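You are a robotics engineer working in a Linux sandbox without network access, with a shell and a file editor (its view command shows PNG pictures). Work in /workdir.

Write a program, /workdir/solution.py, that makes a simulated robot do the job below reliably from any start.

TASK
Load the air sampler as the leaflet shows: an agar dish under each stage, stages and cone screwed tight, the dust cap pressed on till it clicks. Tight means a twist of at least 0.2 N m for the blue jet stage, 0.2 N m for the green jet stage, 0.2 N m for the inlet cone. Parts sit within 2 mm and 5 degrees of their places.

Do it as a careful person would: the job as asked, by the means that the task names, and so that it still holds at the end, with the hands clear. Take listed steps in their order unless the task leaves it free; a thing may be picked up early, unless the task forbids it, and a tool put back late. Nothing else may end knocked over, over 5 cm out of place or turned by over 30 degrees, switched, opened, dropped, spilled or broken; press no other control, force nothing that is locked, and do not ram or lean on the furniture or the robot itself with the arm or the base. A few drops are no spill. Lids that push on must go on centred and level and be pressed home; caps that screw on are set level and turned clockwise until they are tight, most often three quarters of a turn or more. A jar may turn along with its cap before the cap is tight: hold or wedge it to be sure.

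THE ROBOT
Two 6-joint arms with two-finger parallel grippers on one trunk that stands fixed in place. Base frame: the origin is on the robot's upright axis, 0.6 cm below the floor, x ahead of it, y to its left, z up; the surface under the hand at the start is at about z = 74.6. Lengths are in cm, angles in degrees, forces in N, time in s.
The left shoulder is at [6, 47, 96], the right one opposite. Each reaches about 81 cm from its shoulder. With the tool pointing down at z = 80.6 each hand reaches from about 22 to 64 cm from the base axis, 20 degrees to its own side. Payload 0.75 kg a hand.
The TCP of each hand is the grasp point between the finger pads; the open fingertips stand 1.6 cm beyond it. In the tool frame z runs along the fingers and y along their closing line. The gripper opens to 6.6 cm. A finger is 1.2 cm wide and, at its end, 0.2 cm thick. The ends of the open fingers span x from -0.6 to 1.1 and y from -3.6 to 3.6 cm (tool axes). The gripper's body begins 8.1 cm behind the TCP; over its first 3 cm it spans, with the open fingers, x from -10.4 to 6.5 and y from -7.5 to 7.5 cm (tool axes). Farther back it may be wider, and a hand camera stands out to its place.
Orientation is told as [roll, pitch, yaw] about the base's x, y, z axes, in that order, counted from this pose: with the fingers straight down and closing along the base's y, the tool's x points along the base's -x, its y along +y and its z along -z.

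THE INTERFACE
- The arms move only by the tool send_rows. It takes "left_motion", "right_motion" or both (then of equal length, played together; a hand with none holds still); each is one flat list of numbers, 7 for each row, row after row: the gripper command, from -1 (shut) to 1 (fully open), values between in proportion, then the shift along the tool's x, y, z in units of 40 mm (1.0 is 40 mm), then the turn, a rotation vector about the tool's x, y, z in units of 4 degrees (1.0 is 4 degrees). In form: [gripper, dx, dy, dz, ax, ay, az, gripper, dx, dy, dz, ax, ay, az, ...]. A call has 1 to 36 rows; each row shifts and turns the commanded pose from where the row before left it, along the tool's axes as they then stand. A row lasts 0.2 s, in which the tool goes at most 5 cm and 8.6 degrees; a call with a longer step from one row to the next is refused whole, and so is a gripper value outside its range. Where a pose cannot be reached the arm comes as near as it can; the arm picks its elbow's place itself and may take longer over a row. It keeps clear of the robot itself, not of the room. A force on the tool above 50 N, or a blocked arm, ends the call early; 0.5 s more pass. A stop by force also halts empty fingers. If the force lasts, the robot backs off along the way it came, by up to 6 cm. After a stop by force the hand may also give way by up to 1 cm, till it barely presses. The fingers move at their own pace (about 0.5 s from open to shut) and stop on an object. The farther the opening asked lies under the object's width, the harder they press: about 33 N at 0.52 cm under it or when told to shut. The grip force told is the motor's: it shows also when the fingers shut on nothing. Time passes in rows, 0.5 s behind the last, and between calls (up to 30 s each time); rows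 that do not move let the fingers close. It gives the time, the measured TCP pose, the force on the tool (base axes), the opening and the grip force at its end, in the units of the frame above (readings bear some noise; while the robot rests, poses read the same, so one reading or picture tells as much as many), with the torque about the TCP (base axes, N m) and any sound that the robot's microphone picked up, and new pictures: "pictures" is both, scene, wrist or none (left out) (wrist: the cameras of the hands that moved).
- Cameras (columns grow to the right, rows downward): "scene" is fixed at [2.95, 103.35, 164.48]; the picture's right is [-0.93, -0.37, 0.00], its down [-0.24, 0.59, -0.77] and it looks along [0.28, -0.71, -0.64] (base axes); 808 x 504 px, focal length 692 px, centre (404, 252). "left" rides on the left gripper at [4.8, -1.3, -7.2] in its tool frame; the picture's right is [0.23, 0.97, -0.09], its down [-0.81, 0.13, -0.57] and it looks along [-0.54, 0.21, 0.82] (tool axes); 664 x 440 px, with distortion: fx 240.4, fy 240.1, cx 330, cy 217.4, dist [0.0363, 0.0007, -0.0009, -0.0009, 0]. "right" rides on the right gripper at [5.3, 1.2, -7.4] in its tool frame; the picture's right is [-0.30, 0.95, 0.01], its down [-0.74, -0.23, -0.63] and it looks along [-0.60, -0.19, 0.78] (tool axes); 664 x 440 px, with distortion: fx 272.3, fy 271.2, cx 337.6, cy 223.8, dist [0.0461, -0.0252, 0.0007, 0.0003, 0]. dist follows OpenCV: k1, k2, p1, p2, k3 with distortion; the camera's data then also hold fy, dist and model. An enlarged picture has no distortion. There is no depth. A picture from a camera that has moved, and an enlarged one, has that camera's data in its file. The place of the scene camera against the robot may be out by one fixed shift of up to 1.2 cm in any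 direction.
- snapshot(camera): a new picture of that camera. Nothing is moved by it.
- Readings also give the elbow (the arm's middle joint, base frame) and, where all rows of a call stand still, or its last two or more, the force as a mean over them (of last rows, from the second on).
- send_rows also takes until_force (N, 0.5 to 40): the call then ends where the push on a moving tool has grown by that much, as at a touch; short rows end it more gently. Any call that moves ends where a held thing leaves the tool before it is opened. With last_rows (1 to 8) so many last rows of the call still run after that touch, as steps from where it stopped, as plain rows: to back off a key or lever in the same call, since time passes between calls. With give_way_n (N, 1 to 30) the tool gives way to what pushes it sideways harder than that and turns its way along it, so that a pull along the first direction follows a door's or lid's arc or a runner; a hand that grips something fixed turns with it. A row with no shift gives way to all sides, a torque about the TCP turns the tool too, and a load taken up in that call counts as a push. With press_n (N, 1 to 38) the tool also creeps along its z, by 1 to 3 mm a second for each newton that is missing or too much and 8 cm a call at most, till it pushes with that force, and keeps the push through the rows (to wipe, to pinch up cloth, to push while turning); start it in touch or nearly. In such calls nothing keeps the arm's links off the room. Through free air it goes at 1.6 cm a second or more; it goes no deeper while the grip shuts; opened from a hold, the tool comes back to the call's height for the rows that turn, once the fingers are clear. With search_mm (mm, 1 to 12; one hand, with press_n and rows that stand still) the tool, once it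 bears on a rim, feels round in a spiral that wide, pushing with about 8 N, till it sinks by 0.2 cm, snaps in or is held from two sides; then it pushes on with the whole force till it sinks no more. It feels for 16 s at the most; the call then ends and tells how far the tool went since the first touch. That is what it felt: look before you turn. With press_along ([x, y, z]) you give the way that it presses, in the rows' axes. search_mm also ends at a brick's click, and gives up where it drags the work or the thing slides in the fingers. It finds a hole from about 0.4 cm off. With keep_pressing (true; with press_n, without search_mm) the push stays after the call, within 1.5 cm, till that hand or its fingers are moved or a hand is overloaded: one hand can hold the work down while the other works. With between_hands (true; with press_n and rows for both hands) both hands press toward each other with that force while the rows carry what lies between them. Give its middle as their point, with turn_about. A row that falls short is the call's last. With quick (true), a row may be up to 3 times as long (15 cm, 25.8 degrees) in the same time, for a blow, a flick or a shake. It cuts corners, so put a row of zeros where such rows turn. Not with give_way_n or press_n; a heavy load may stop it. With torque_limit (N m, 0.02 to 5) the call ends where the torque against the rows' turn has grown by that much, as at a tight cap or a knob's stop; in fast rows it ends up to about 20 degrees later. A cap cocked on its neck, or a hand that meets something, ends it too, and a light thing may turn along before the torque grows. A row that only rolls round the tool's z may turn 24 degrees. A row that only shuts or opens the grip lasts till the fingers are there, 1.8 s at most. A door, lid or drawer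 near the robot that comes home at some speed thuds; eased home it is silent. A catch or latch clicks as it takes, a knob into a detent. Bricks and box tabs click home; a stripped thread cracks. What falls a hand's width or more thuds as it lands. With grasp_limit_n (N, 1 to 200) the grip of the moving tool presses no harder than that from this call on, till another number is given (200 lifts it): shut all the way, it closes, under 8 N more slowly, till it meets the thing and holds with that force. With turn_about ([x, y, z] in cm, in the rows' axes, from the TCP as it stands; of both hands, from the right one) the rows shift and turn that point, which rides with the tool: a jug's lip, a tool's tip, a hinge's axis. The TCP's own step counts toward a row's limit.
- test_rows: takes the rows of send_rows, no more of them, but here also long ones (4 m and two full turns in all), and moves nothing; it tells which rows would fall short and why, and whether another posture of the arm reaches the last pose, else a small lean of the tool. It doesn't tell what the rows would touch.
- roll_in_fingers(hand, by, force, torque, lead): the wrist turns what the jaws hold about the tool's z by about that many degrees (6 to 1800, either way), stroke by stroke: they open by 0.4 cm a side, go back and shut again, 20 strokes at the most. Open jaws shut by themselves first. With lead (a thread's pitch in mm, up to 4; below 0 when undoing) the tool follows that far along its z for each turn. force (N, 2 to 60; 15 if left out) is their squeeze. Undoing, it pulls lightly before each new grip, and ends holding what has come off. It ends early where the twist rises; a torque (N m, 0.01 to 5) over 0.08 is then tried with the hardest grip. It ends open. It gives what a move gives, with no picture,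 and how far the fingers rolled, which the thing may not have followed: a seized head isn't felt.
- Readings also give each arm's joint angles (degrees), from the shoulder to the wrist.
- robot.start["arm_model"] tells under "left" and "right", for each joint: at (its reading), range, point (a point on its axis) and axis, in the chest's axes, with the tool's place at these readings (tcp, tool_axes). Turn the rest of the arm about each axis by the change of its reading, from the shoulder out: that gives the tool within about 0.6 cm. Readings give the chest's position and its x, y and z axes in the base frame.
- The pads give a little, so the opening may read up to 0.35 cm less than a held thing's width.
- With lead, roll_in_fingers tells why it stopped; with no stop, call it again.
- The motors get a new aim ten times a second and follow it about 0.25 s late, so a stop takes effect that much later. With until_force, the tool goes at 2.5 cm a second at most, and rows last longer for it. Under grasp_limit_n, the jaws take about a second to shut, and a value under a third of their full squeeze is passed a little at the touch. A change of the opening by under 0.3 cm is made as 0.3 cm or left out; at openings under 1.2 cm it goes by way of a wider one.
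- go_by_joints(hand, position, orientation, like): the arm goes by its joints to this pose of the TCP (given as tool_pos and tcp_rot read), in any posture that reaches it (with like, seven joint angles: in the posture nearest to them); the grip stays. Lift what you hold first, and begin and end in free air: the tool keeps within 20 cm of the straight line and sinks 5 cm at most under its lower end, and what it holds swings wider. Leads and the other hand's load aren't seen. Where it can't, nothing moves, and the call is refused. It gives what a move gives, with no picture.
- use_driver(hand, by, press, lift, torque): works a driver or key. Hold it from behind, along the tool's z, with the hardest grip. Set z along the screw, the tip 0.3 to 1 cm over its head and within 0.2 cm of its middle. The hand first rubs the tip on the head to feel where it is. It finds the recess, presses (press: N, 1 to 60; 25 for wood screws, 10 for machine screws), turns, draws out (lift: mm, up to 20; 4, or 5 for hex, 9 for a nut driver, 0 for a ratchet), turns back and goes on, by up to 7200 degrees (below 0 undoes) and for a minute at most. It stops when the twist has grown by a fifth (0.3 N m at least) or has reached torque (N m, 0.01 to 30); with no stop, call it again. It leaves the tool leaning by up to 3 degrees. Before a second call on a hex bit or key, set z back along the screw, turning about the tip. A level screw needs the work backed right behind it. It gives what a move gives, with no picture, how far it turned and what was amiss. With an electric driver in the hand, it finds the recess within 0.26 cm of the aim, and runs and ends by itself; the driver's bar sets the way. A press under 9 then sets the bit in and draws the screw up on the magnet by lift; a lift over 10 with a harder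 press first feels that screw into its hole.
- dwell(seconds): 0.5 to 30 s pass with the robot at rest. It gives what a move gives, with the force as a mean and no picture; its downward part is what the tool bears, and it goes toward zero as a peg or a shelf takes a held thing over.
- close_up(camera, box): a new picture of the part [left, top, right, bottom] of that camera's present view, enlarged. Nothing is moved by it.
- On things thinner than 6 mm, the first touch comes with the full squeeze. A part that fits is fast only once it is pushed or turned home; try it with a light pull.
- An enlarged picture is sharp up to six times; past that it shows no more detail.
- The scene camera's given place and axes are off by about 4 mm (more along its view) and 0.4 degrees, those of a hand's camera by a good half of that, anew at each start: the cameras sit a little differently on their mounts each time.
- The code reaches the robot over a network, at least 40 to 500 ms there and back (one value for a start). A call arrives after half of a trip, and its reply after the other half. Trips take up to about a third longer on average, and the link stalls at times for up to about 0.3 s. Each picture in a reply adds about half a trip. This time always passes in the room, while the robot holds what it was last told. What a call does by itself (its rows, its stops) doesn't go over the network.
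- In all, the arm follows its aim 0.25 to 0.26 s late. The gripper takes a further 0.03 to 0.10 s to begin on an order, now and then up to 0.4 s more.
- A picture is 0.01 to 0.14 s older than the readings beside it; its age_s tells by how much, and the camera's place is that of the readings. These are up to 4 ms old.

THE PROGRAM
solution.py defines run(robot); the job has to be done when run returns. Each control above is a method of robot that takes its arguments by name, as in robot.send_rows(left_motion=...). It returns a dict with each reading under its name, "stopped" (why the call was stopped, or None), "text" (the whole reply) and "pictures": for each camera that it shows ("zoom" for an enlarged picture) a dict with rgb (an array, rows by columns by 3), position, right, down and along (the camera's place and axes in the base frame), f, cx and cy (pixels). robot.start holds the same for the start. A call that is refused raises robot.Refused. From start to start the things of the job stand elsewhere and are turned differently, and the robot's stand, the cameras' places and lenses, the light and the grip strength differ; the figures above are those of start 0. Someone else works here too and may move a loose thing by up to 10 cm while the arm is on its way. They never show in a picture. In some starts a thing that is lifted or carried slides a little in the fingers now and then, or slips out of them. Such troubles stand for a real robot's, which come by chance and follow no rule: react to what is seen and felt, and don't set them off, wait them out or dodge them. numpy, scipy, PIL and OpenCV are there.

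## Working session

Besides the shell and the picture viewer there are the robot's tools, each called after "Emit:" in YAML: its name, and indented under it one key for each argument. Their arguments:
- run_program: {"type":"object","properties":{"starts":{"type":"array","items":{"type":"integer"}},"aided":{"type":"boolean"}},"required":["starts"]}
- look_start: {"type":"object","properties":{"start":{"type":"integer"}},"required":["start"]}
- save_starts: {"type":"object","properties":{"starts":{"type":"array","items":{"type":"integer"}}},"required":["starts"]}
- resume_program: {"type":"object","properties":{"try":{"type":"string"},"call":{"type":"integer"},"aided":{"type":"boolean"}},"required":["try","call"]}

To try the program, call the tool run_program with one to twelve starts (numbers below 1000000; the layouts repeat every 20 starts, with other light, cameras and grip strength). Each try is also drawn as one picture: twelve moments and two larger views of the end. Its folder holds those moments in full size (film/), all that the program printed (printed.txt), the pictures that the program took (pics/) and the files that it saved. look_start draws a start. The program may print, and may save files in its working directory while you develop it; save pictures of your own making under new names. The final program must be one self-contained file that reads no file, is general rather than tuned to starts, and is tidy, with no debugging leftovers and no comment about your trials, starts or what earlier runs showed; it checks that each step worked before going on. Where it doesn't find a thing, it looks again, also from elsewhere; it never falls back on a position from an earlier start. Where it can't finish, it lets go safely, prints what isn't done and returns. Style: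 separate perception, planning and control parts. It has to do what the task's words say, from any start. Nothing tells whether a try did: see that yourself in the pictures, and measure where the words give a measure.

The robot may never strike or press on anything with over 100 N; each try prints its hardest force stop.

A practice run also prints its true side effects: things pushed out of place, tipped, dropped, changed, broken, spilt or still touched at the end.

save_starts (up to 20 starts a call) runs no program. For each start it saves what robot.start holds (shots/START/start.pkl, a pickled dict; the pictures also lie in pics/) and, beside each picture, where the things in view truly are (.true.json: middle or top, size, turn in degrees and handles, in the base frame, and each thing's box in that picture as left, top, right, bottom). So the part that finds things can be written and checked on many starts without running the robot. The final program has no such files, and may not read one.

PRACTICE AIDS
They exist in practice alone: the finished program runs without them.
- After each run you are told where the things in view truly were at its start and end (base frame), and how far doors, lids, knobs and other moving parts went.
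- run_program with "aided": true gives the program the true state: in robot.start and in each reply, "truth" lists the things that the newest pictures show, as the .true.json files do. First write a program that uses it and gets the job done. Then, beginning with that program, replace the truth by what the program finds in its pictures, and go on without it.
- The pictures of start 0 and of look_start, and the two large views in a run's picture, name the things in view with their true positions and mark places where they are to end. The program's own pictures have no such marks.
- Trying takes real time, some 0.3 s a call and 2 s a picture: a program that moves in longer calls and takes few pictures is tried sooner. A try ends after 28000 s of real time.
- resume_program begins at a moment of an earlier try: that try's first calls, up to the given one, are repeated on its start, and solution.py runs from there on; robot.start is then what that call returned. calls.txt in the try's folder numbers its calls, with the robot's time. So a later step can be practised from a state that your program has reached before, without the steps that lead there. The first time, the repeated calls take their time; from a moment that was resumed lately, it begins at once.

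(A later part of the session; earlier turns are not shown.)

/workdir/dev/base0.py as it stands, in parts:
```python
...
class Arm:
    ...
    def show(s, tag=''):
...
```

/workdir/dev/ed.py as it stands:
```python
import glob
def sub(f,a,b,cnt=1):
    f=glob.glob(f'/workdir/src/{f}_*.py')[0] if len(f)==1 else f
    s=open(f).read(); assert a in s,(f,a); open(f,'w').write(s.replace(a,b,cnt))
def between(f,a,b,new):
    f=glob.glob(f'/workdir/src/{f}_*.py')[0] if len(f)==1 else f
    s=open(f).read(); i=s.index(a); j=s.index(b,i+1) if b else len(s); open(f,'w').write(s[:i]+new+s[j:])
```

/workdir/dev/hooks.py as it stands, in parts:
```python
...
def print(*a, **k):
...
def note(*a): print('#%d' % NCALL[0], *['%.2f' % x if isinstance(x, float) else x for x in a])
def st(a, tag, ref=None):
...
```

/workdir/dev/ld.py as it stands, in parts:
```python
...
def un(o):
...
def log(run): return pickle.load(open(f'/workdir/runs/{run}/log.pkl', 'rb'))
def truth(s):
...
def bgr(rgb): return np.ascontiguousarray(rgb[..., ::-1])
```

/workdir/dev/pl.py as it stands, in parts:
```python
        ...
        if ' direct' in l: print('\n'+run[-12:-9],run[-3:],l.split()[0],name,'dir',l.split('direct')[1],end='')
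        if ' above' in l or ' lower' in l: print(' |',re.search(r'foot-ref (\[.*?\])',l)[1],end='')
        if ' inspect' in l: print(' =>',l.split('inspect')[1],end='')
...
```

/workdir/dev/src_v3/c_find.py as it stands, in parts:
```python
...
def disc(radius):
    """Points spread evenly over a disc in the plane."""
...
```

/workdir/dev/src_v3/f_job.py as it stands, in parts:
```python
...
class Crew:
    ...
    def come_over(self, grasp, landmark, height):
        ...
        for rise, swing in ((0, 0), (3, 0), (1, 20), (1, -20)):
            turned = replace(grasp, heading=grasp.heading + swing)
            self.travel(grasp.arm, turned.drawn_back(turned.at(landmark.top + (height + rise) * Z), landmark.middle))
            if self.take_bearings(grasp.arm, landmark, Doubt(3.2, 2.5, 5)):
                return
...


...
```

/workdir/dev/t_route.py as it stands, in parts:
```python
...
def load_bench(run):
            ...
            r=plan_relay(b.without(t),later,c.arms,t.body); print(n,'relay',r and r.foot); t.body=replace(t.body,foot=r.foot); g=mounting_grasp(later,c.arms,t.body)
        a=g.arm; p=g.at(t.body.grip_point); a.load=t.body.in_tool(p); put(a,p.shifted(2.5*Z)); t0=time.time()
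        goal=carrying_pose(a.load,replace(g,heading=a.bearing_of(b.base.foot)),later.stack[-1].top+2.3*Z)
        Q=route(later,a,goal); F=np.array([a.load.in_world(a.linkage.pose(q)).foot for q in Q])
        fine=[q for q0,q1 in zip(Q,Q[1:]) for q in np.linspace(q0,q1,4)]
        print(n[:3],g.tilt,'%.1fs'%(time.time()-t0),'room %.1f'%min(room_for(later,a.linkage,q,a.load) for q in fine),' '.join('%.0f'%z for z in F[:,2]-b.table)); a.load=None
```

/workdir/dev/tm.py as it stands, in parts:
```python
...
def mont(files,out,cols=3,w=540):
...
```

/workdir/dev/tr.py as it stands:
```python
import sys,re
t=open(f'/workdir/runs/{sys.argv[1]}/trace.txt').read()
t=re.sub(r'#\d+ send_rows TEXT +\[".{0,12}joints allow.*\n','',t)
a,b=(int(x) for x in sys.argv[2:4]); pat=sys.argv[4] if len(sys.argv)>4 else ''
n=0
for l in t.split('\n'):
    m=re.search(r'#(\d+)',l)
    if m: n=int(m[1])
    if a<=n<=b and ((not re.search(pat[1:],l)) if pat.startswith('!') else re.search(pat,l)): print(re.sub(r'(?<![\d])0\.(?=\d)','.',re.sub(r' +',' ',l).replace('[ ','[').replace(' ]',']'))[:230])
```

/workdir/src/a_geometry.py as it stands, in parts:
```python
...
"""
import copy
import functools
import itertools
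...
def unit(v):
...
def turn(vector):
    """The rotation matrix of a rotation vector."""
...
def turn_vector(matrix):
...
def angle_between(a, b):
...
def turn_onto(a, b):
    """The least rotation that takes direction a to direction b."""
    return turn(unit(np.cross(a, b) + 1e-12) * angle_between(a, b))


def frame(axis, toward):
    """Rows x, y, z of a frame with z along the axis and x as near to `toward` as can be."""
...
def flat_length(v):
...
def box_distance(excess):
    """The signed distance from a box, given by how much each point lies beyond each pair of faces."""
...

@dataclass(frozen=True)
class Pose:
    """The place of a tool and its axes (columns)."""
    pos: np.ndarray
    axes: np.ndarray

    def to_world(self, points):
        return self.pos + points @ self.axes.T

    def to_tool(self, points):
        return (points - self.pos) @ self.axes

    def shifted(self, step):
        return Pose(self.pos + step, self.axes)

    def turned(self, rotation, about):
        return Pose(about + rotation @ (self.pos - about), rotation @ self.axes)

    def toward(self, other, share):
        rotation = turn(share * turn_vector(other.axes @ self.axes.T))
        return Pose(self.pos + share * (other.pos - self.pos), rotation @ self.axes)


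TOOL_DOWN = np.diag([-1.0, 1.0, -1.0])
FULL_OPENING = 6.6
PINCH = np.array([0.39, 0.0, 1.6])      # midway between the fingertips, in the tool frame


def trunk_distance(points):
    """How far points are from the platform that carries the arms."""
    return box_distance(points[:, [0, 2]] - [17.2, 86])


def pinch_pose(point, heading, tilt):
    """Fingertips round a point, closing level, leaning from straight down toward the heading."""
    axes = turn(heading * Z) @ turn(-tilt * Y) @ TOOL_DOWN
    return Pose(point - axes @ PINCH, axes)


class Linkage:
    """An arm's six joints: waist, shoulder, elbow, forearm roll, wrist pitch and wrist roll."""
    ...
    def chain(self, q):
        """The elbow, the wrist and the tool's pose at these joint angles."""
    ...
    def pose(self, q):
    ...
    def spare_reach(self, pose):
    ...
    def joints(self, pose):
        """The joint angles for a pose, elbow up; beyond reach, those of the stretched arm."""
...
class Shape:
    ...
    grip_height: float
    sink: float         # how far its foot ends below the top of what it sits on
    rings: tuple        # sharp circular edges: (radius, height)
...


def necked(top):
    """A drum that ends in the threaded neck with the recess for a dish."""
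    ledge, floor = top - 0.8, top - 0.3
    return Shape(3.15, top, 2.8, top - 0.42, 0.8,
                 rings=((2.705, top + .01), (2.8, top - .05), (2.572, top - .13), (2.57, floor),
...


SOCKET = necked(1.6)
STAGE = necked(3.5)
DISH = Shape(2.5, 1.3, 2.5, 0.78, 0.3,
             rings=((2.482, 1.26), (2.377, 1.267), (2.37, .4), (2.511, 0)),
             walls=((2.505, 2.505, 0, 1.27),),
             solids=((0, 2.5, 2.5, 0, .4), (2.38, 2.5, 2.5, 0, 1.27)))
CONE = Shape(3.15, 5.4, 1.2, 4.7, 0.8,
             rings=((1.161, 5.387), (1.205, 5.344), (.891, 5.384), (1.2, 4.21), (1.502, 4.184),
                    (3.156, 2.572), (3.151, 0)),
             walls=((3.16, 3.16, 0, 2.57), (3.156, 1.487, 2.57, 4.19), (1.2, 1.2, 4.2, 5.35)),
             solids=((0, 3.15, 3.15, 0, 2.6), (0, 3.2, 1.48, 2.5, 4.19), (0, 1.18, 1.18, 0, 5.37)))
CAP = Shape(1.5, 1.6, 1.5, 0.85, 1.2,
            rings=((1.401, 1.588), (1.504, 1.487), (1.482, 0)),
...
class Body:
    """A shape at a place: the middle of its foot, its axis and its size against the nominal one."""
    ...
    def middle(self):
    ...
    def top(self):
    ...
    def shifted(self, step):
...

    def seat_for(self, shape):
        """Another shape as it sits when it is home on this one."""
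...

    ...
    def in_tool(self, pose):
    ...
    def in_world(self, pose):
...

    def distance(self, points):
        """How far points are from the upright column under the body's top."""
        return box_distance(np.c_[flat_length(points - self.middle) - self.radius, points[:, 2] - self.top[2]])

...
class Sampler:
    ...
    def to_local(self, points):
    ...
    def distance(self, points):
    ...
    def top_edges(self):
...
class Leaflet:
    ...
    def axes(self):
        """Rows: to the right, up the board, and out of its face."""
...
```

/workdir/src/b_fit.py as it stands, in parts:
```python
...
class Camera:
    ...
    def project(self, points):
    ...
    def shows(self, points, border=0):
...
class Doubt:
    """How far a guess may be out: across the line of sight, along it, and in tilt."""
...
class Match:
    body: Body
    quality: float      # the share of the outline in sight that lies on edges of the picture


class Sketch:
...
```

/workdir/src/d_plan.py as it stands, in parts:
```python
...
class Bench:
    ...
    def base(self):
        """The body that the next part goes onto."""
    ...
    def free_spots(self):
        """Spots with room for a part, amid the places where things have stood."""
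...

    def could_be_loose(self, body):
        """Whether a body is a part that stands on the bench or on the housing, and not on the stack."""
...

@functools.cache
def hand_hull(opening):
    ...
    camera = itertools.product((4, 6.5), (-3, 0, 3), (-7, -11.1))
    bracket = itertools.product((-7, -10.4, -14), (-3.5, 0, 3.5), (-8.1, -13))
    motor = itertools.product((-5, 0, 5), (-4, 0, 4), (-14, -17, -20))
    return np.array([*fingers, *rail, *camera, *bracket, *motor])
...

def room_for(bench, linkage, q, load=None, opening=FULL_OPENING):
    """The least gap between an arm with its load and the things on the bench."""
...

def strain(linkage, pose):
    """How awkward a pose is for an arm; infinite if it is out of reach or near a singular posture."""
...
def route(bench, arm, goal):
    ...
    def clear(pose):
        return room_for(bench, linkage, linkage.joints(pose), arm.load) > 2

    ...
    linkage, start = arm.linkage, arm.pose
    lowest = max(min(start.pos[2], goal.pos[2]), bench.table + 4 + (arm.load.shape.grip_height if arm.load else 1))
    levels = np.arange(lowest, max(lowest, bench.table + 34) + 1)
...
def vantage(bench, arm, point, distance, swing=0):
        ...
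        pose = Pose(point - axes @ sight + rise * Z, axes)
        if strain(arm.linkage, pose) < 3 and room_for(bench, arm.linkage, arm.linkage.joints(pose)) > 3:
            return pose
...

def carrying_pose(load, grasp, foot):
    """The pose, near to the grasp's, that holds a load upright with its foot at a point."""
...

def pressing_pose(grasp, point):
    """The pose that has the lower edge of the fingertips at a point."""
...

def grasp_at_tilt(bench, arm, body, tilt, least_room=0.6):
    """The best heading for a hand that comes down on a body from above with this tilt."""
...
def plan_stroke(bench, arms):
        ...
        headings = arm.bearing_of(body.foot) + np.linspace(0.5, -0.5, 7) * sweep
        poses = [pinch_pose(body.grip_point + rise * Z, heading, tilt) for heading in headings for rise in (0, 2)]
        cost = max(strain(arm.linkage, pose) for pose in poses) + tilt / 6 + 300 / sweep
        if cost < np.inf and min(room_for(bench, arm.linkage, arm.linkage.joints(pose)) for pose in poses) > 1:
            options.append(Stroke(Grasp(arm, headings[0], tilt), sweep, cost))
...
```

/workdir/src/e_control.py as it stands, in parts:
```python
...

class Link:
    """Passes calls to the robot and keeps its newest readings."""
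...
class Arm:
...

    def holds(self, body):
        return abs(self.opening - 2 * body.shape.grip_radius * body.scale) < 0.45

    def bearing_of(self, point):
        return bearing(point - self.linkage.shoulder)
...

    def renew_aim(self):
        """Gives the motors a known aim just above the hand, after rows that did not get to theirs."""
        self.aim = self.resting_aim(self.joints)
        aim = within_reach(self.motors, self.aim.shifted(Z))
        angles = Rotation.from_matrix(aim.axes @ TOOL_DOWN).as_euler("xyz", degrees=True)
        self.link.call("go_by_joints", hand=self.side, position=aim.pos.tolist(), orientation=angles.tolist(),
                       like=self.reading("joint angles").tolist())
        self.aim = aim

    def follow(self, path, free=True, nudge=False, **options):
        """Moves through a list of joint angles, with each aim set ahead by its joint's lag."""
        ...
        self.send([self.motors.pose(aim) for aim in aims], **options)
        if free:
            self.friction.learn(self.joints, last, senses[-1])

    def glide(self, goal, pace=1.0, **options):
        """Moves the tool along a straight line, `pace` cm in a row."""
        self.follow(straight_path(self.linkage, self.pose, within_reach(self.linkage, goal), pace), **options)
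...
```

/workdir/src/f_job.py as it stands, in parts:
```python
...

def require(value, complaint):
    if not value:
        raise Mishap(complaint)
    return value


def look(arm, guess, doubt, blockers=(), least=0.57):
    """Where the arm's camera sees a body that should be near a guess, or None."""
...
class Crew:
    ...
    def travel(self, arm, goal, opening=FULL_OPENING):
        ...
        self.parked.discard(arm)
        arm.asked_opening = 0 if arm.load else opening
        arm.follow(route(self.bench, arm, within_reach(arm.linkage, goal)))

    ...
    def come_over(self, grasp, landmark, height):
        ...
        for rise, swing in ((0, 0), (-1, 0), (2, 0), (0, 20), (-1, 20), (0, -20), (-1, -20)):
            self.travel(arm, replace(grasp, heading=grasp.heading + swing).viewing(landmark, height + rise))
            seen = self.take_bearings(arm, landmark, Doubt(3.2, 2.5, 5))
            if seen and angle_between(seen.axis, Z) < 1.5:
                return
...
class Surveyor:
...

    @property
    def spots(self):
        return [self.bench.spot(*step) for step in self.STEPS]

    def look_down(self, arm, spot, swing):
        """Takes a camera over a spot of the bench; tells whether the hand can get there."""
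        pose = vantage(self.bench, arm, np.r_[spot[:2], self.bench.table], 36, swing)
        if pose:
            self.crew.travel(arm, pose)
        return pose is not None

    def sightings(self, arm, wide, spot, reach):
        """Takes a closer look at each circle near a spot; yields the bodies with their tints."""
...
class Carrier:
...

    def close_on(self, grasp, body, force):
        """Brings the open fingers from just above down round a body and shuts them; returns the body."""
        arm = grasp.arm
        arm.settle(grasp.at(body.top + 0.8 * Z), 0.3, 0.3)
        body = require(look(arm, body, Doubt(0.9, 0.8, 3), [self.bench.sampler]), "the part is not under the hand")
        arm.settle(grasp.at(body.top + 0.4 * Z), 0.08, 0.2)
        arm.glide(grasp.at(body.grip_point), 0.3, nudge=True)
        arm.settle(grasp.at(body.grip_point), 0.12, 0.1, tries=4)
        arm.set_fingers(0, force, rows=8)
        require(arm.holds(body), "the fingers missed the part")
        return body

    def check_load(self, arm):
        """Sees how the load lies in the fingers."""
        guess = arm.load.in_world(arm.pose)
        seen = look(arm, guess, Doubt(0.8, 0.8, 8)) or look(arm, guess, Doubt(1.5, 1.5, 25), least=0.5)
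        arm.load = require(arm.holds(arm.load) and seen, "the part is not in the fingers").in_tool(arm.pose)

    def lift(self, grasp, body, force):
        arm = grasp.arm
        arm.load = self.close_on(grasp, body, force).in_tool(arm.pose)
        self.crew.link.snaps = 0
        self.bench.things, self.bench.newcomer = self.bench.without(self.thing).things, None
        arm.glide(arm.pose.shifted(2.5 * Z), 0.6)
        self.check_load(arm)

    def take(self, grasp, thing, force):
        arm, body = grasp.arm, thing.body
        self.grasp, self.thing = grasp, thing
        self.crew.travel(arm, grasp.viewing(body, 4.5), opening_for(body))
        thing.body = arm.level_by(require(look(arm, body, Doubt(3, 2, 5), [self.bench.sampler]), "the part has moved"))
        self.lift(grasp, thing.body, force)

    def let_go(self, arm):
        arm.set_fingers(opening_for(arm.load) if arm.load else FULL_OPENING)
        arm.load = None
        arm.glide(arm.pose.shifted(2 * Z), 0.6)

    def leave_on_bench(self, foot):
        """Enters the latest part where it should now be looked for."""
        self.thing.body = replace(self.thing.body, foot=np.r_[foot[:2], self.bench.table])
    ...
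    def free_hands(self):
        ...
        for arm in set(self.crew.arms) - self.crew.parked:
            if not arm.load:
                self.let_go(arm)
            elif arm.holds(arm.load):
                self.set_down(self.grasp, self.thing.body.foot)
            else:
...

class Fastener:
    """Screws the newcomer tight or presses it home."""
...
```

```bash
cd /workdir && cat runs/022_start111/calls.txt | cut -c1-100 | head -8; python3 dev/tr.py 024_start213 85 102 | cut -c1-150 | tail -8;  python3 dev/calls.py 024_start213 95 102 | cut -c1-120; python3 dev/tr.py 024_start213 735 826 'above|lower|CAUGHT|MOUNT|RELAY|direct' | sed -E 's/ T \[.*w/ w/; s/foot-ref//' | cut -c1-100; python3 dev/tr.py 024_start205 215 245 | cut -c1-100; python3 dev/calls.py 024_start205 238 244 | cut -c1-120
```

```text
1 1.7 s send_rows
2 3.1 s send_rows
3 7.8 s send_rows
4 9.0 s send_rows
5 10.1 s go_by_joints
6 11.3 s send_rows
7 13.2 s send_rows
8 14.7 s send_rows
#90 inlet cone [39.58 -22.41 74.58] 30.35 .08
#90 dust cap [55.64 22.23 74.73] 22.74 1.34
#93 look Shape .87 [-.1 .25 -.26] [-.5 -.3] 
#95 MOUNT brown agar dish left 40 -71.75 7.77
#97 look Shape .90 [.51 .05 -.1] [-.4 -.9] 
#99 look DISH .89 [.11 .18 .16] [-.3 .5] 
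#101 send_rows STOP stopped in row 7 (left hand): the force on the tool passed its limit at 50 N (the readings are from after the stop); the commanded
brown agar dish: stopped in row 7 (left hand): the force on the tool passed its limit at 50 N (the readings are from after the stop); the commanded po
95 close_up
96 t224 l 13  [49.19 -7.38 87.36] [  3. -42. -54.] 6.59 0.1 [ 4. -7.  1.] [ 0.23  0.1  -0.02]  
97 close_up
98 t228 l 14  [58.09  1.61 81.5 ] [  4. -39. -75.] 5.99 0.1 [-2.  2.  4.] [ 0.16  0.19 -0.16]  
99 close_up
100 t231 l 10  [58.28  1.61 80.57] [  4. -41. -75.] 6.22 7.7 [-7. 11. 27.] [-0.22  1.48 -1.37]  
101 t233 l 8  [58.12  1.62 80.64] [  4. -41. -75.] 6.07 1.6 [-8.  8.  5.] [-0.18  0.07 -0.19] stopped in row 7 (left han
102 t235 l 4 {'grasp_limit_n': 200} [58.54  1.82 80.66] [  5. -41. -75.] 6.55 0.0 [15. -9. -3.] [ 0.05  0.25 -0.12]  
#738 direct [.01 -.04 -.05]
#744 above  [.03 .02 .22] tilt [-.22 -.1] F [1. -2. -1.] w 2.74 9.7
#746 lower  [.28 .13 .02] tilt [-.74 -.15] F [-9. 11. 2.] w 2.74 9.7
#748 lower  [.38 .03 -.04] tilt [2.97 -.25] F [-4. 5. 6.] w 2.74 10.0
#750 lower  [.37 0. -.06] tilt [4.44 -1.19] F [-4. 8. 6.] w 2.74 10.1
CAUGHT
#754 direct [-.07 .01 -.09]
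#757 above  [-.08 .07 .29] tilt [-.13 -.13] F [7. -10. -4.] w 2.74 10.2
#759 lower  [.31 .18 .06] tilt [-.99 -.59] F [-2. 3. 3.] w 2.74 10.3
#761 lower  [.35 .05 .08] tilt [-.51 .3] F [3. -4. 8.] w 2.74 10.2
CAUGHT
#765 direct [.02 -.03 .08]
#768 above  [.01 -.04 .33] tilt [.08 .22] F [-8. 11. 2.] w 2.74 9.7
#770 lower  [.28 .04 -.01] tilt [-.78 -.11] F [-4. 6. 3.] w 2.74 9.7
#772 lower  [.27 -.11 0.] tilt [-.01 -.07] F [-0. 1. 7.] w 2.74 9.9
CAUGHT
#776 direct [.02 .01 -.01]
#781 above  [.05 .07 .27] tilt [0. .14] F [1. -2. -2.] w 2.74 10.2
#783 lower  [.37 .2 .01] tilt [-.72 -.45] F [-3. 3. 4.] w 2.74 9.9
#785 lower  [.36 .06 -.02] tilt [.58 -.16] F [2. -2. 8.] w 2.74 10.4
CAUGHT
#801 RELAY dust cap left 24 -87.44 [29.81 8.37 74.4] 3.95
#217 look STAGE .84 [-.03 .02 -.06] [.2 -.1] 
#221 turned [.12 .04 .06]
#222 TRUTH [([44.4, 14.2, 82.0], [80.2, 83.8], 106.0, 0)]
# twists [31 56] dz .08 5.53 30.9
#227 TRUTH [([44.4, 14.2, 82.0], [80.2, 83.8], 106.0, 0)]
#229 look Shape .83 [.04 .2 .21] [-.5 -.1] 
#232 MOUNT yellow agar dish left 24 -122.45 9.32
#234 look Shape .86 [.41 .4 -.23] [-.3 -.4] 
#236 look DISH .95 [.26 -.46 .12] [-0. .7] 
#240 look DISH .90 [.04 .02 -.05] [0. -0.] 
yellow agar dish: the fingers missed the part
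238 t487 l 5  [55.78 14.89 78.75] [   3.  -27. -123.] 6.59 0.1 [ 24. -10.  -4.] [ 0.13  0.3  -0.14]  
239 t489 l 5  [55.61 14.92 78.41] [   3.  -27. -123.] 6.59 0.1 [14. -7. -1.] [ 0.04  0.12 -0.02]  
240 close_up
241 t491 l 5  [55.39 15.09 77.65] [   2.  -27. -123.] 6.59 0.1 [-9.  4.  2.] [-0.1  -0.07  0.11]  
242 t494 l 7  [56.05 14.77 77.55] [   4.  -27. -124.] 6.59 0.1 [-26.  10.   3.] [-0.08 -0.28  0.2 ]  
243 t495 l 5  [55.52 15.14 76.6 ] [   2.  -27. -123.] 6.59 0.0 [16. -8. -6.] [-0.11 -0.04  0.11]  
244 t498 l 8 {'grasp_limit_n': 9} [55.91 15.02 77.43] [   3.  -27. -124.] 2.38 0.1 [-15.   6.   0.] [-0.09 -0.27  0.09] 
```

```bash
cd /workdir && python3 dev/tr.py 024_start213 0 95 'sampler|brown|gauge' | cut -c1-150; python3 dev/tr.py 024_start213 102 125 'MOUNT|look' | cut -c1-100 | head -5; python3 dev/show.py 024_start213:94,99
```

```text
#45 gauge 93.36 74.40
#90 order ['br', 'bl', 'ye', 'gr', 're', 'in', 'du'] sampler [51.93 -8.57 80.] -7.63 leaflet [78.09 -5.62 72.76] things 7
#90 brown agar dish [60.41 .52 74.76] 10.95 .37
#95 MOUNT brown agar dish left 40 -71.75 7.77
#105 look Shape .87 [-.73 .07 .13] [.5 .1] 
#107 MOUNT brown agar dish left 40 -71.91 8.18
#109 look Shape .90 [.49 .08 -.17] [-.3 -.6] 
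#111 look DISH .90 [.17 .29 .23] [-.5 .4] 
#113 look DISH .91 [-.03 .05 -.02] [-.1 .1] 
```

View /workdir/view/show.png

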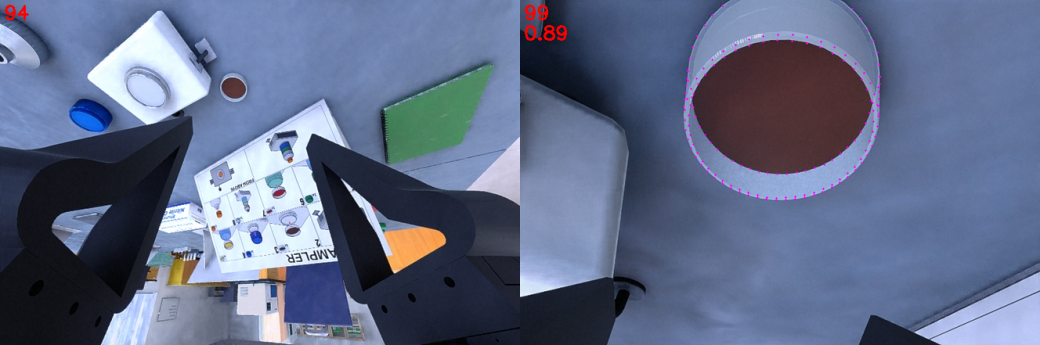

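```bash
cd /workdir && cat > /tmp/a.py <<'EOF'
exec(open('/workdir/dev/ld.py').read())
L=log('024_start213'); e=[e for e in L if e[0]=='bench'][0]; s=un(e[2]); ims=[]
for n in (93,97):
    v=[e for e in L if e[0]=='view' and e[1]==n][0]; im=bgr(un(v[2])); cam=un(v[3])
    for p in cam.project(s.top_edges()[0]): cv2.circle(im,tuple(int(x) for x in p),2,(255,0,255),-1)
    ims.append(im)
mont(ims,'/workdir/view/show.png',2,520)
for n in (99,113):
    f=un([e for e in L if e[0]=='view' and e[1]==n][0][4]); m=un([e for e in L if e[0]=='fit' and e[1]==n][0][5])
    P=f.pose.to_world(hand_hull(f.opening)); d=s.distance(P); print(f.pose.to_world(PINCH),m.body.foot,d.min(),hand_hull(f.opening)[d.argmin()],s.to_local(P[d.argmin()]))
EOF
python3 /tmp/a.py; python3 dev/calls.py 024_start213 110 118 | cut -c1-120
```

```text
[60.3  -0.1  80.59] [60.61  0.51 74.83] 1.1951333275839913 [-0.1  -3.19  1.6 ] [4.78 8.35 0.96]
[60.72  0.52 76.87] [60.49  0.74 74.69] 1.4474015316058235 [-0.1  -3.17  1.6 ] [ 5.16  9.05 -3.05]
110 t250 l 14  [58.31  1.95 81.19] [  5. -39. -75.] 5.96 0.0 [-6.  4.  4.] [ 0.17  0.17 -0.15]  
111 close_up
112 t252 l 9  [58.56  2.13 77.9 ] [  5. -40. -75.] 5.96 0.0 [-17.  12.   5.] [ 0.07  0.23 -0.13]  
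113 close_up
114 t254 l 5  [58.42  2.26 77.44] [  5. -40. -75.] 5.96 0.1 [-1. -1.  3.] [ 0.08 -0.1   0.  ]  
115 t256 l 4  [58.4   2.37 77.18] [  5. -39. -75.] 5.96 0.1 [-18.  11.   5.] [-0.13 -0.15  0.15]  
116 t258 l 6  [58.58  2.25 76.67] [  5. -40. -75.] 5.96 0.1 [-14.  10.   6.] [ 0.13  0.13 -0.09]  
117 t259 l 4  [58.33  2.33 76.37] [  4. -40. -75.] 5.96 0.0 [12. -9. -3.] [ 0.01  0.09 -0.01]  
118 t261 l 8 {'grasp_limit_n': 9} [58.41  2.22 76.56] [  5. -40. -76.] 4.66 6.1 [ 2. -2.  0.] [ 0.08  0.1  -0.11]  
```

View /workdir/view/show.png

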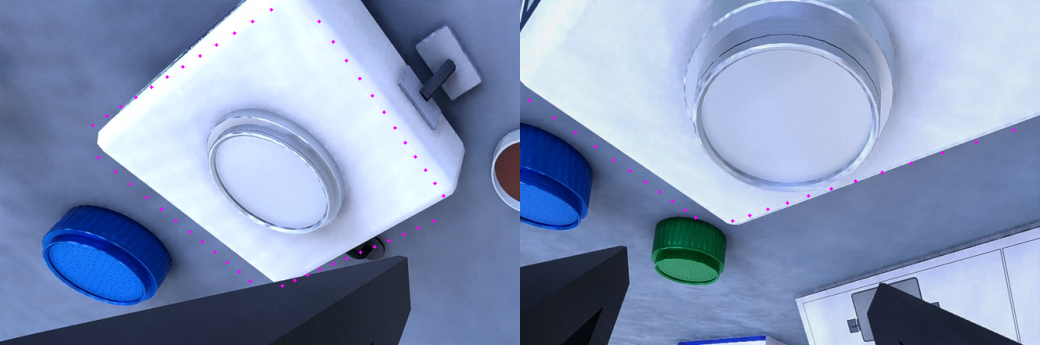

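```bash
cd /workdir && rm -rf dev/src_v3 && cp -r src dev/src_v3 && cat > /tmp/e.py <<'EOF'
exec(open('/workdir/dev/ed.py').read())
# ---------------- geometry
between('a','''@dataclass(frozen=True)
class Shape:''','''    sink: float''','''@dataclass(frozen=True)
class Grip:
    """Where the fingertips hold an end of a part: their gap, how far in from that end, and how far off its axis."""
    width: float
    depth: float
    offset: float = 0.0


@dataclass(frozen=True)
class Shape:
    """A round part of nominal size, by radii and by heights over its foot."""
    radius: float
    height: float
    top_grip: Grip
    foot_grip: Grip
''')
sub('a','''def necked(top):''','''DRUM_WALL = Grip(0.35, 0.7, 2.9)


def necked(top):''')
sub('a','Shape(3.15, top, 2.8, top - 0.42, 0.8,','Shape(3.15, top, Grip(5.6, 0.42), DRUM_WALL, 0.8,')
sub('a','Shape(2.5, 1.3, 2.5, 0.78, 0.3,','Shape(2.5, 1.3, Grip(5, 0.52), Grip(5, 0.52), 0.3,')
sub('a','Shape(3.15, 5.4, 1.2, 4.7, 0.8,','Shape(3.15, 5.4, Grip(2.4, 0.7), DRUM_WALL, 0.8,')
sub('a','Shape(1.5, 1.6, 1.5, 0.85, 1.2,','Shape(1.5, 1.6, Grip(3, 0.75), Grip(3, 0.75), 1.2,')
between('a','''    @property
    def grip_point(self):''','''    @property
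    def radius''','''    @property
    def lean(self):
        return angle_between(self.axis, Z)

    @property
    def levels(self):
        """The heights of its lowest and its highest point."""
        heights = [self.at(z)[2] + side * r * self.scale * flat_length(self.axis)
                   for r, z in self.shape.rings for side in (1, -1)]
        return min(heights), max(heights)

''')
sub('a','''    def seat_for(self, shape):''','''    def pointed(self, axis):
        """This body turned about its middle."""
        return replace(self, axis=axis, foot=self.middle - axis * self.shape.height * self.scale / 2)

    def resting_on(self, spot):
        return self.shifted(spot - [*self.middle[:2], self.levels[0]])

    def seat_for(self, shape):''')
sub('a','''        """How far points are from the upright column under the body's top."""
        return box_distance(np.c_[flat_length(points - self.middle) - self.radius, points[:, 2] - self.top[2]])''','''        """How far points are from the upright column under the body's highest point."""
        return box_distance(np.c_[flat_length(points - self.middle) - self.radius, points[:, 2] - self.levels[1]])''')
sub('a','''    @property
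    def levels(self):''','''    @functools.cached_property
    def levels(self):''')
# ---------------- planning
sub('d','''    body: Body
    tint: complex
''','''    body: Body
    tint: complex
    fallen: bool = False    # it may lie anyhow, and some way off
''')
between('d','''@dataclass(frozen=True)
class Grasp:''','''@functools.cache''','''@dataclass(frozen=True)
class Grasp:
    """A hand's attitude to a part: as if that stood upright, and the rotation vector by which both lean."""
    arm: "Arm"
    heading: float
    tilt: float
    lean: tuple = (0, 0, 0)
    cost: float = 0.0

    @property
    def from_top(self):
        return abs(self.tilt) < 90

    def grip(self, body):
        return body.shape.top_grip if self.from_top else body.shape.foot_grip

    def opening_for(self, body):
        return min(self.grip(body).width * body.scale + 1.3, FULL_OPENING)

    def holds(self, body):
        width = self.grip(body).width * body.scale
        return max(width - 0.45, 0.05) < self.arm.opening < width + 0.45

    def at(self, point):
        return pinch_pose(point, self.heading, self.tilt).turned(turn(self.lean), point)

    def over(self, body, gap):
        """The pose with a gap between the fingertips and the end of the body that they take."""
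        pose = self.at(body.top + gap * body.axis if self.from_top else body.foot - gap * body.axis)
        return pose.shifted(self.grip(body).offset * body.scale * pose.axes[:, 1])

    def on(self, body):
        """The pose that grips a body; the corners of steeply tilted fingertips reach farther in by themselves."""
        steepness = max(55 - abs(abs(self.tilt) - 90), 0)
        return self.over(body, steepness / 150 - self.grip(body).depth * body.scale)

    def carrying(self, place):
        """The pose, near to this grasp's, that holds the arm's load in a place."""
        pose, load = self.on(place), self.arm.load
        pose = pose.turned(turn_onto(load.in_world(pose).axis, place.axis), place.foot)
        return pose.shifted(place.foot - load.in_world(pose).foot)


''')
sub('d','''    bracket = itertools.product((-7, -10.4, -14), (-3.5, 0, 3.5), (-8.1, -13))
''','''    bracket = [(x, y, z) for x, z in ((-7, -8.1), (-10.4, -8.1), (-14, -11.1), (-14, -14)) for y in (-3.5, 0, 3.5)]
''')
between('d','''def room_for(''','''def strain''','''def room_for(bench, linkage, pose, load=None, opening=FULL_OPENING):
    """The least gap between an arm with its load and the things on the bench, or its gripper's body and the top."""
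    elbow, wrist, _ = linkage.chain(linkage.joints(pose))
    hull = hand_hull(opening)
    gaps = [bench.distance(pose.to_world(hull)), bench.distance(np.linspace(elbow, wrist, 8)) - 4,
            pose.to_world(hull[hull[:, 2] < -4])[:, 2] - bench.table]
    if load:
        load = load.in_world(pose)
        gaps.append(bench.distance(load.foot + disc(load.radius) @ frame(load.axis, X)[:2]))
    return np.concatenate(gaps).min()


''')
sub('d','room_for(bench, linkage, linkage.joints(pose), arm.load) > 2','room_for(bench, linkage, pose, arm.load) > 2')
sub('d','bench.table + 4 + (arm.load.shape.grip_height if arm.load else 1))','bench.table + 3.5 + (arm.load.shape.height if arm.load else 2))')
sub('d','room_for(bench, arm.linkage, arm.linkage.joints(pose)) > 3','room_for(bench, arm.linkage, pose) > 3')
sub('d','room_for(bench, arm.linkage, arm.linkage.joints(pose)) for pose in poses','room_for(bench, arm.linkage, pose) for pose in poses')
between('d','''def carrying_pose(''','''def pressing_pose''','''def viewing_pose(bench, grasp, body, gap):
    """A hand over a body, drawn back until its camera sees the body's side, and raised until it has room."""
    arm, over = grasp.arm, grasp.over(body, gap)
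    away = frame(body.axis, over.to_world(arm.mounted_camera.eye * [1, 0, 1]) - body.middle)[0]
    for back in np.arange(0, 9, 0.5):
        poses = [over.shifted(back * away + rise * Z) for rise in range(8)]
        pose = next((pose for pose in poses if room_for(bench, arm.linkage, pose) > 1.7), poses[-1])
        camera = arm.mounted_camera.in_world(pose)
        if camera.shows(body.middle, 60) and 33 < angle_between(camera.eye - body.middle, body.axis) < 147:
            break
    return pose


''')
between('d','''def grasp_at_tilt(''','''@dataclass(frozen=True)
class Stroke''','''def rated(bench, grasp, body, least_room=0.6):
    """A grasp with the cost of using it on a body, or None if it can't be used."""
    linkage, pose = grasp.arm.linkage, grasp.on(body)
    if abs(pose.axes[2, 1]) > 0.2 or pose.axes[2, 2] > -0.3:
        return None
    cost = max(strain(linkage, pose), strain(linkage, pose.shifted(5 * Z)), strain(linkage, grasp.over(body, 2)))
    room = room_for(bench, linkage, pose, opening=grasp.opening_for(body)) if cost < np.inf else -1
    cost += ((angle_between(pose.axes[:, 2], -Z) - 24) / 12) ** 2 + 25 * np.exp(-1.8 * room)
    return replace(grasp, cost=cost) if room > least_room else None


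def grasp_at_tilt(bench, arm, body, tilt, least_room=0.6):
    """The best heading for a hand that takes a body with this tilt against its axis."""
    lean = turn_vector(turn_onto(Z, body.axis))
    return cheapest(rated(bench, Grasp(arm, arm.bearing_of(body.foot) + swing, tilt, lean), body, least_room)
                    for swing in range(-180, 180, 10))


def mounting_cost(bench, arm, shape, tilt):
    seat = bench.base.seat_for(shape)
    grasp = Grasp(arm, arm.bearing_of(seat.foot), tilt)
    return strain(arm.linkage, grasp.on(seat).shifted(turn(grasp.heading * Z) @ [1, 0, 4]))


def mounting_grasp(bench, arms, body):
    """The best grasp by which one arm can both take a body and put it on the stack."""
    if body.lean > 1 or bench.on_stack(body):
        return None
    options = []
    for arm, tilt in itertools.product(arms, TILTS):
        extra = mounting_cost(bench, arm, body.shape, tilt)
        grasp = grasp_at_tilt(bench, arm, body, tilt) if extra < np.inf and tilt <= 40 else None
        options.append(grasp and replace(grasp, cost=grasp.cost + extra))
    return cheapest(options)


@dataclass(frozen=True)
class Relay:
    """A way to set a body down where it can be taken for mounting, or at least nearer to upright."""
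    take: Grasp
    put: Grasp
    place: Body
    cost: float


def relay_to(bench, take, body, spot):
    """The relay that takes a body by this grasp and sets it on a spot as near to upright as the hand can."""
    def option(heading, lean):
        rotation = turn(heading * Z) @ Y * lean * np.sign(take.tilt)
        place = body.pointed(turn(rotation) @ Z).resting_on(spot)
        put = rated(bench, replace(take, heading=heading, lean=rotation), place)
        return put and Relay(take, put, place, take.cost + put.cost + lean / 4)

    leans = [lean for lean in (0, 15, 30, 72, 80, 88) if lean <= max(body.lean - 60, 0)]
    return cheapest(option(heading, lean) for heading in range(0, 360, 15) for lean in leans)


def plan_relay(bench, later, arms, body):
    """Plans a relay on the bench as it is now, for mounting on the bench as it will be later."""
    tilts = np.arange(0, 67, 6)
    if body.lean > 1:
        tilts = np.r_[tilts, -tilts, 180 - tilts, tilts - 180]
    takes = [grasp_at_tilt(bench, arm, body, tilt, -0.6) for arm, tilt in itertools.product(arms, tilts)]
    takes, spots, options = list(filter(None, takes)), bench.free_spots(), []
    drawback = flat_length(spots - body.foot) / 40 + flat_length(spots) / 6 - np.minimum(bench.distance(spots + Z), 9)
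    for spot in spots[np.argsort(drawback)][:40]:
        onward = mounting_grasp(later, arms, Body(body.shape, spot, Z, body.scale))
        relay = onward and cheapest(relay_to(bench, take, body, spot) for take in takes)
        if relay:
            options.append(replace(relay, cost=relay.cost + onward.cost))
        if len(options) == 6:
            break
    return cheapest(options)


''')
sub('d','''        poses = [pinch_pose(body.grip_point + rise * Z, heading, tilt) for heading in headings for rise in (0, 2)]''','''        poses = [Grasp(arm, heading, tilt).on(body).shifted(rise * Z) for heading in headings for rise in (0, 2)]''')
between('d','''    def could_be_loose(self, body):''','''    def distance(self, points):''','''    def on_stack(self, body):
        return flat_length(body.middle - self.base.foot) < self.base.radius + body.radius

    def could_be_loose(self, body):
        """Whether a body is a part that stands on the bench or on the housing."""
        return body.shape is not SOCKET and -3 < body.foot[2] - self.table < 9 and not self.on_stack(body)

''')
# ---------------- control
between('e','''    def holds(self, body):''','''    def bearing_of''','')
between('e','''    def renew_aim(self):''','''    def follow(''','''    def renew_aim(self):
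        """Gives the motors a known aim where the hand is: rows only tell steps, whose errors add up."""
        self.aim = self.resting_aim(self.joints)
        angles = Rotation.from_matrix(self.aim.axes @ TOOL_DOWN).as_euler("xyz", degrees=True)
        with contextlib.suppress(Mishap):
            self.link.call("go_by_joints", hand=self.side, position=self.aim.pos.tolist(),
                           orientation=angles.tolist(), like=self.reading("joint angles").tolist())

''')
sub('a','import copy\n','import contextlib\nimport copy\n')
sub('e','''        if free:
            self.friction.learn(self.joints, last, senses[-1])
''','''        if free:
            held_up = self.pose.pos[2] - self.linkage.pose(path[-1]).pos[2]
            require(held_up < 0.7 or self.reading("wrist_force")[2] < 10, "something is in the hand's way")
            self.friction.learn(self.joints, last, senses[-1])
''')
between('f','''def require(value, complaint):''','''def look(''','')
sub('e','''class Link:''','''def require(value, complaint):
    if not value:
        raise Mishap(complaint)
    return value


class Link:''')
# ---------------- job
sub('f','''        arm.asked_opening = 0 if arm.load else opening
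''','''        if not arm.load:
            arm.renew_aim()
            arm.asked_opening = opening
''')
sub('f','''            self.travel(arm, replace(grasp, heading=grasp.heading + swing).viewing(landmark, height + rise))
''','''            turned = replace(grasp, heading=grasp.heading + swing)
            self.travel(arm, viewing_pose(self.bench, turned, landmark, height + rise))
''')
sub('f','if seen and angle_between(seen.axis, Z) < 1.5:','if seen and seen.lean < 1.5:')
between('f','''    def close_on(self, grasp, body, force):''','''class Fastener''','''    def close_on(self, grasp, body, force):
        """Brings the open fingers from just beyond a body's end round it and shuts them; returns the body."""
        arm = grasp.arm
        arm.settle(grasp.over(body, 0.8), 0.3, 0.3)
        body = require(look(arm, body, Doubt(0.9, 0.8, 3), [self.bench.sampler]), "the part is not under the hand")
        arm.settle(grasp.over(body, 0.4), 0.08, 0.2)
        arm.glide(grasp.on(body), 0.3, nudge=True)
        arm.settle(grasp.on(body), 0.12, 0.1, tries=4)
        require(np.linalg.norm(arm.pose.pos - grasp.on(body).pos) < 0.45, "the fingers do not get round the part")
        arm.set_fingers(0, force, rows=8)
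        require(grasp.holds(body), "the fingers missed the part")
        return body

    def check_load(self):
        """Sees how the load lies in the fingers; returns it as it stands in the room."""
        arm = self.grasp.arm
        guess = arm.load.in_world(arm.pose)
        seen = look(arm, guess, Doubt(0.8, 0.8, 8)) or look(arm, guess, Doubt(1.5, 1.5, 25), least=0.5)
        arm.load = require(self.grasp.holds(guess) and seen, "the part is not in the fingers").in_tool(arm.pose)
        return seen

    def lift(self, grasp, body, force):
        arm = grasp.arm
        arm.load = self.close_on(grasp, body, force).in_tool(arm.pose)
        self.crew.link.snaps = 0
        self.bench.things, self.bench.newcomer = self.bench.without(self.thing).things, None
        arm.glide(arm.pose.shifted(2.5 * Z), 0.6)
        self.check_load()

    def take(self, grasp, thing, force):
        arm, body, bench = grasp.arm, thing.body, self.bench
        self.grasp, self.thing = grasp, thing
        self.crew.travel(arm, viewing_pose(bench, grasp, body, 4.5), grasp.opening_for(body))
        seen = require(look(arm, body, Doubt(3, 2, 10 if thing.fallen else 5), [bench.sampler]), "the part has moved")
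        thing.body = seen if thing.fallen else arm.level_by(seen)
        goal = grasp.over(thing.body, 0.8)
        arm.glide(goal.shifted(max((arm.pose.pos - goal.pos)[2] - 1, 0) * Z))
        self.lift(grasp, thing.body, force)

    def let_go(self, arm, opening):
        arm.set_fingers(opening)
        arm.load = None
        arm.glide(arm.pose.shifted(2 * Z), 0.6, free=False)

    def leave_at(self, body, fallen):
        """Enters the latest part where it should now be looked for."""
        self.thing.body, self.thing.fallen = body, fallen
        self.bench.things.append(self.thing)

    def set_down(self, grasp, place):
        """Lowers the load until it is borne, and lets go of it."""
        arm = grasp.arm
        self.crew.travel(arm, grasp.carrying(place.shifted(2.5 * Z)))
        self.check_load()
        for height in np.arange(1.2, -2.5, -0.4):
            arm.glide(grasp.carrying(place.shifted(height * Z)), 0.3, free=height > 1, nudge=True)
            st(arm, 'down', place.foot + height * Z)  #D
            if arm.load.in_world(arm.pose).foot[2] > place.foot[2] + height + 0.45:
                break
        self.leave_at(place, fallen=place.lean > 1)
        self.let_go(arm, grasp.opening_for(place))

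    def at_stack(self, grasp):
        return replace(grasp, heading=grasp.arm.bearing_of(self.bench.base.foot))

    def holding_at(self, foot):
        """The pose at the stack that holds the load upright with its foot at a point."""
        return self.at_stack(self.grasp).carrying(replace(self.grasp.arm.load, foot=foot, axis=Z))

    def bring(self, grasp, thing, force):
        """Takes a part and holds it over the stack, where the empty hand has taken its bearings before."""
        arm, bench = grasp.arm, self.bench
        self.crew.come_over(self.at_stack(grasp), bench.tower, 3.5)
        self.linkage_at_stack = arm.linkage
        self.take(grasp, thing, force)
        arm.linkage = self.linkage_at_stack
        self.crew.travel(arm, self.holding_at(bench.stack[-1].top + 2.3 * Z))

    def line_up(self, offset):
        """Brings the load from over the stack to just over the rim that it goes onto."""
        arm, bench, rim = self.grasp.arm, self.bench, self.bench.base.top
        seen = look(arm, bench.tower, Doubt(0.7, 0.5, 1), [self.check_load()], 0.5)
        if seen:
            arm.correct(step=rim - seen.top)
        note('direct', seen and seen.top - rim)  #D
        if bench.stack[-1].shape is DISH:
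            arm.settle(self.holding_at(bench.stack[-1].top + 0.4 * Z), 0.12, 0.25)
        arm.settle(self.holding_at(rim + offset + 0.28 * Z), 0.04, 0.14, tries=12)
        st(arm, 'above', rim)  #D

    def lower(self):
        """Lowers the load straight down to its seat; tells whether it got there without catching on the rim."""
        arm = self.grasp.arm
        start, foot, sink = arm.pose, arm.load.in_world(arm.pose).foot, arm.load.shape.sink
        for depth in np.linspace(0, sink, 2 + int(sink)) + 0.1:
            level = self.bench.base.top[2] - depth
            arm.glide(start.shifted((level - foot[2]) * Z), 0.2, free=False, nudge=True)
            load = self.check_load()
            st(arm, 'lower', self.bench.base.top)  #D
            if load.foot[2] > level + 0.68 or load.lean > 3:
                return False
        return True

    def put_on_stack(self):
        """Puts the load from over the stack onto its seat; where it catches, allows for its drift next time."""
        arm, bench, offset = self.grasp.arm, self.bench, np.zeros(3)
        for _ in range(5):
            self.line_up(offset)
            if self.lower():
                bench.newcomer = bench.base.seat_for(arm.load.shape)
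                return self.let_go(arm, self.grasp.opening_for(arm.load))
            print('CAUGHT')  #D
            offset = offset - 0.6 * (arm.load.in_world(arm.pose).foot - bench.base.top) * [1, 1, 0]
            arm.glide(arm.pose.shifted(1.5 * Z), 0.4, free=False)
            arm.glide(self.holding_at(bench.stack[-1].top + 2.3 * Z), 0.6)
        raise Mishap("it does not go on")

    def sits_true(self):
        """Looks at the newcomer; tells whether it is level, centred and down on its seat or thread."""
        arm, bench = self.grasp.arm, self.bench
        arm.linkage, seat = self.linkage_at_stack, bench.base.seat_for(bench.newcomer.shape)
        for height, doubt in ((2.2, Doubt(0.6, 0.8, 5)), (4, Doubt(2.4, 1.5, 15))):
            self.crew.travel(arm, viewing_pose(bench, self.at_stack(self.grasp), seat, height))
            body = look(arm, seat, doubt)
            if body and body.foot[2] > seat.foot[2] - 1.2 and body.lean < 9:
                bench.newcomer = body
                note('inspect', bench.shortfall, np.degrees(body.axis[:2])); truth(arm)  #D
                return np.linalg.norm(bench.shortfall) < 0.6 and body.lean < 2.2
        bench.newcomer = None
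        self.leave_at(seat, fallen=True)
        raise Mishap("it is not on its seat")

    def free_hands(self):
        """Puts back what is still held, and lifts the open hands."""
        for arm in set(self.crew.arms) - self.crew.parked:
            if arm.load and self.grasp.holds(arm.load):
                self.set_down(self.grasp, self.thing.body)
                continue
            if arm.load:
                self.leave_at(arm.load.in_world(arm.pose), fallen=True)
            self.let_go(arm, arm.opening + 1.3)


''')
EOF
python3 /tmp/e.py && sed -i "s/p=g.at(t.body.grip_point)/p=g.on(t.body)/; s/goal=carrying_pose(a.load,replace(g,heading=a.bearing_of(b.base.foot)),later.stack\[-1\].top+2.3\*Z)/goal=replace(g,heading=a.bearing_of(b.base.foot)).carrying(replace(t.body,foot=later.stack[-1].top+2.3*Z))/; s/room_for(later,a.linkage,q,a.load)/room_for(later,a.linkage,a.linkage.pose(q),a.load)/; s/r\.foot/r.place.foot/g" dev/t_route.py && cat > dev/t_stray.py <<'EOF'
__name__='x'; exec(open('/workdir/dev/t_route.py').read())
def show(r): return r and '%s t%d c%.0f>lean%d c%.0f'%(r.take.arm.side[0],r.take.tilt,r.take.cost,round(r.place.lean),r.put.cost)
c,b,order=load_bench('024_start214')
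t=b.named(order)['inlet cone']; t0=time.time(); print(show(plan_relay(b.without(t),b.when_due('inlet cone',order),c.arms,t.body)),time.time()-t0)
c,b,order=load_bench('024_start219')
for n in (order[0],order[1],'inlet cone','dust cap'):
    t=b.named(order)[n]; later=b.when_due(n,order); out=[]; t0=time.time()
    for lean,yaw in ((180,0),(90,0),(90,90),(90,180),(90,270)):
        if n=='inlet cone' and lean==90: lean=124.6
        body=t.body.pointed(turn(yaw*Z)@turn(lean*Y)@Z).resting_on(np.array([46,17,b.table]))
        out.append(show(plan_relay(later,later,c.arms,body)))
    print(n[:6],out,'%.0fs'%(time.time()-t0))
EOF
python3 dev/t_stray.py
```

```text
Traceback (most recent call last):
  File "/workdir/dev/t_stray.py", line 1, in <module>
    __name__='x'; exec(open('/workdir/dev/t_route.py').read())
                  ~~~~^^^^^^^^^^^^^^^^^^^^^^^^^^^^^^^^^^^^^^^^
  File "<string>", line 1, in <module>
  File "<string>", line 4, in <module>
  File "<string>", line 102, in <module>
AttributeError: 'NoneType' object has no attribute '__dict__'. Did you mean: '__dir__'?
```

```bash
cd /workdir && sed -i 's/    arm: "Arm"/    arm: object/' src/d_plan.py && python3 dev/t_stray.py
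```

```text
None 3.753857374191284
red ag ['l t-66 c5>lean30 c2', 'l t-66 c2>lean30 c2', 'l t-54 c3>lean15 c3', 'l t-54 c3>lean15 c3', 'l t-60 c3>lean30 c1'] 26s
blue j ['l t-66 c5>lean30 c2', 'l t-66 c3>lean30 c2', 'l t-54 c3>lean15 c2', 'l t-54 c3>lean15 c2', 'l t-60 c3>lean15 c4'] 28s
inlet  ['l t-66 c5>lean30 c2', None, 'l t-66 c20>lean30 c2', 'l t-66 c25>lean30 c2', None] 43s
dust c ['l t-66 c5>lean30 c2', 'l t-66 c2>lean30 c2', 'l t-54 c3>lean15 c3', 'l t-54 c3>lean15 c3', 'l t-60 c3>lean30 c1'] 23s
```

```bash
cd /workdir && cat > /tmp/e.py <<'EOF'
exec(open('/workdir/dev/ed.py').read())
sub('a','return turn(unit(np.cross(a, b) + 1e-12) * angle_between(a, b))','return turn(frame(a, np.cross(a, b))[0] * angle_between(a, b))')
sub('d','tilts = np.arange(0, 67, 6)','tilts = np.arange(0, 79 if body.shape is CONE else 61, 6)')
sub('d','lean / 4','lean / 3')
EOF
python3 /tmp/e.py; grep -n "turn_onto(" src/*.py | cut -c1-140; cat > /tmp/a.py <<'EOF'
__name__='x'; exec(open('/workdir/dev/t_route.py').read())
c,b,order=load_bench('024_start214')
t=b.named(order)['inlet cone']; b=b.without(t); print(t.body.foot)
for a in c.arms:
  for tilt in (48,54,60,66,72):
    out=[]
    for sw in (-20,-10,0,10,20):
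        g=Grasp(a,a.bearing_of(t.body.foot)+sw,tilt); p=g.on(t.body); out.append('%.1f/%.1f/%d'%(a.linkage.spare_reach(p),room_for(b,a.linkage,p,opening=3.8),a.linkage.joints(p)[4]))
    print(a.side,tilt,*out)
EOF
python3 /tmp/a.py; python3 dev/t_stray.py
```

```text
src/a_geometry.py:42:def turn_onto(a, b):
src/d_plan.py:141:        pose = pose.turned(turn_onto(load.in_world(pose).axis, place.axis), place.foot)
src/d_plan.py:290:    lean = turn_vector(turn_onto(Z, body.axis))
src/e_control.py:134:        return self.correct([upright], turn_onto(upright.axis, Z))[0]
src/f_job.py:155:            bodies = arm.correct(bodies, turn_onto(np.median([body.axis for body in bodies], axis=0), Z))
[65.16 -0.14 73.94]
left 48 -0.5/1.2/45 0.4/1.0/35 0.7/0.9/31 0.4/1.0/35 -0.5/0.2/45
left 54 0.7/1.1/32 1.7/0.7/21 2.0/0.6/17 1.7/0.6/21 0.7/0.2/32
left 60 1.7/1.1/25 2.7/0.4/13 3.1/0.2/5 2.7/0.2/13 1.7/-0.5/25
left 66 2.4/1.1/24 3.5/0.4/12 3.9/-0.3/4 3.5/-0.3/12 2.4/-0.4/24
left 72 2.8/1.1/26 4.0/0.4/18 4.4/-0.6/14 4.0/-1.4/18 2.8/-1.4/26
right 48 -0.3/-0.7/45 0.5/-0.1/33 0.8/-0.1/30 0.5/-0.7/33 -0.3/-0.1/45
right 54 0.9/-1.0/31 1.9/-1.0/20 2.2/-1.0/16 1.9/-1.0/20 0.9/-1.0/31
right 60 1.9/-2.0/25 2.9/-2.0/13 3.3/-2.0/4 2.9/-2.0/13 1.9/-2.0/25
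right 66 2.6/-3.1/24 3.7/-3.1/12 4.1/-3.1/5 3.7/-3.1/12 2.6/-2.5/24
right 72 3.0/-3.6/26 4.2/-3.1/18 4.6/-4.0/15 4.2/-3.3/18 3.0/-2.8/26
None 3.929800510406494
red ag ['l t-60 c9>lean30 c1', None, 'l t-54 c3>lean15 c3', 'l t-54 c3>lean15 c3', 'l t-60 c3>lean30 c1'] 29s
blue j ['l t-60 c10>lean15 c4', None, 'l t-42 c6>lean0 c3', 'l t-42 c7>lean0 c3', 'l t-60 c3>lean15 c4'] 33s
inlet  ['l t-66 c5>lean15 c6', None, 'l t-78 c6>lean30 c5', 'l t-78 c7>lean30 c5', None] 56s
dust c ['l t-60 c8>lean30 c1', None, 'l t-54 c3>lean15 c3', 'l t-54 c3>lean15 c3', 'l t-60 c3>lean30 c1'] 25s
```

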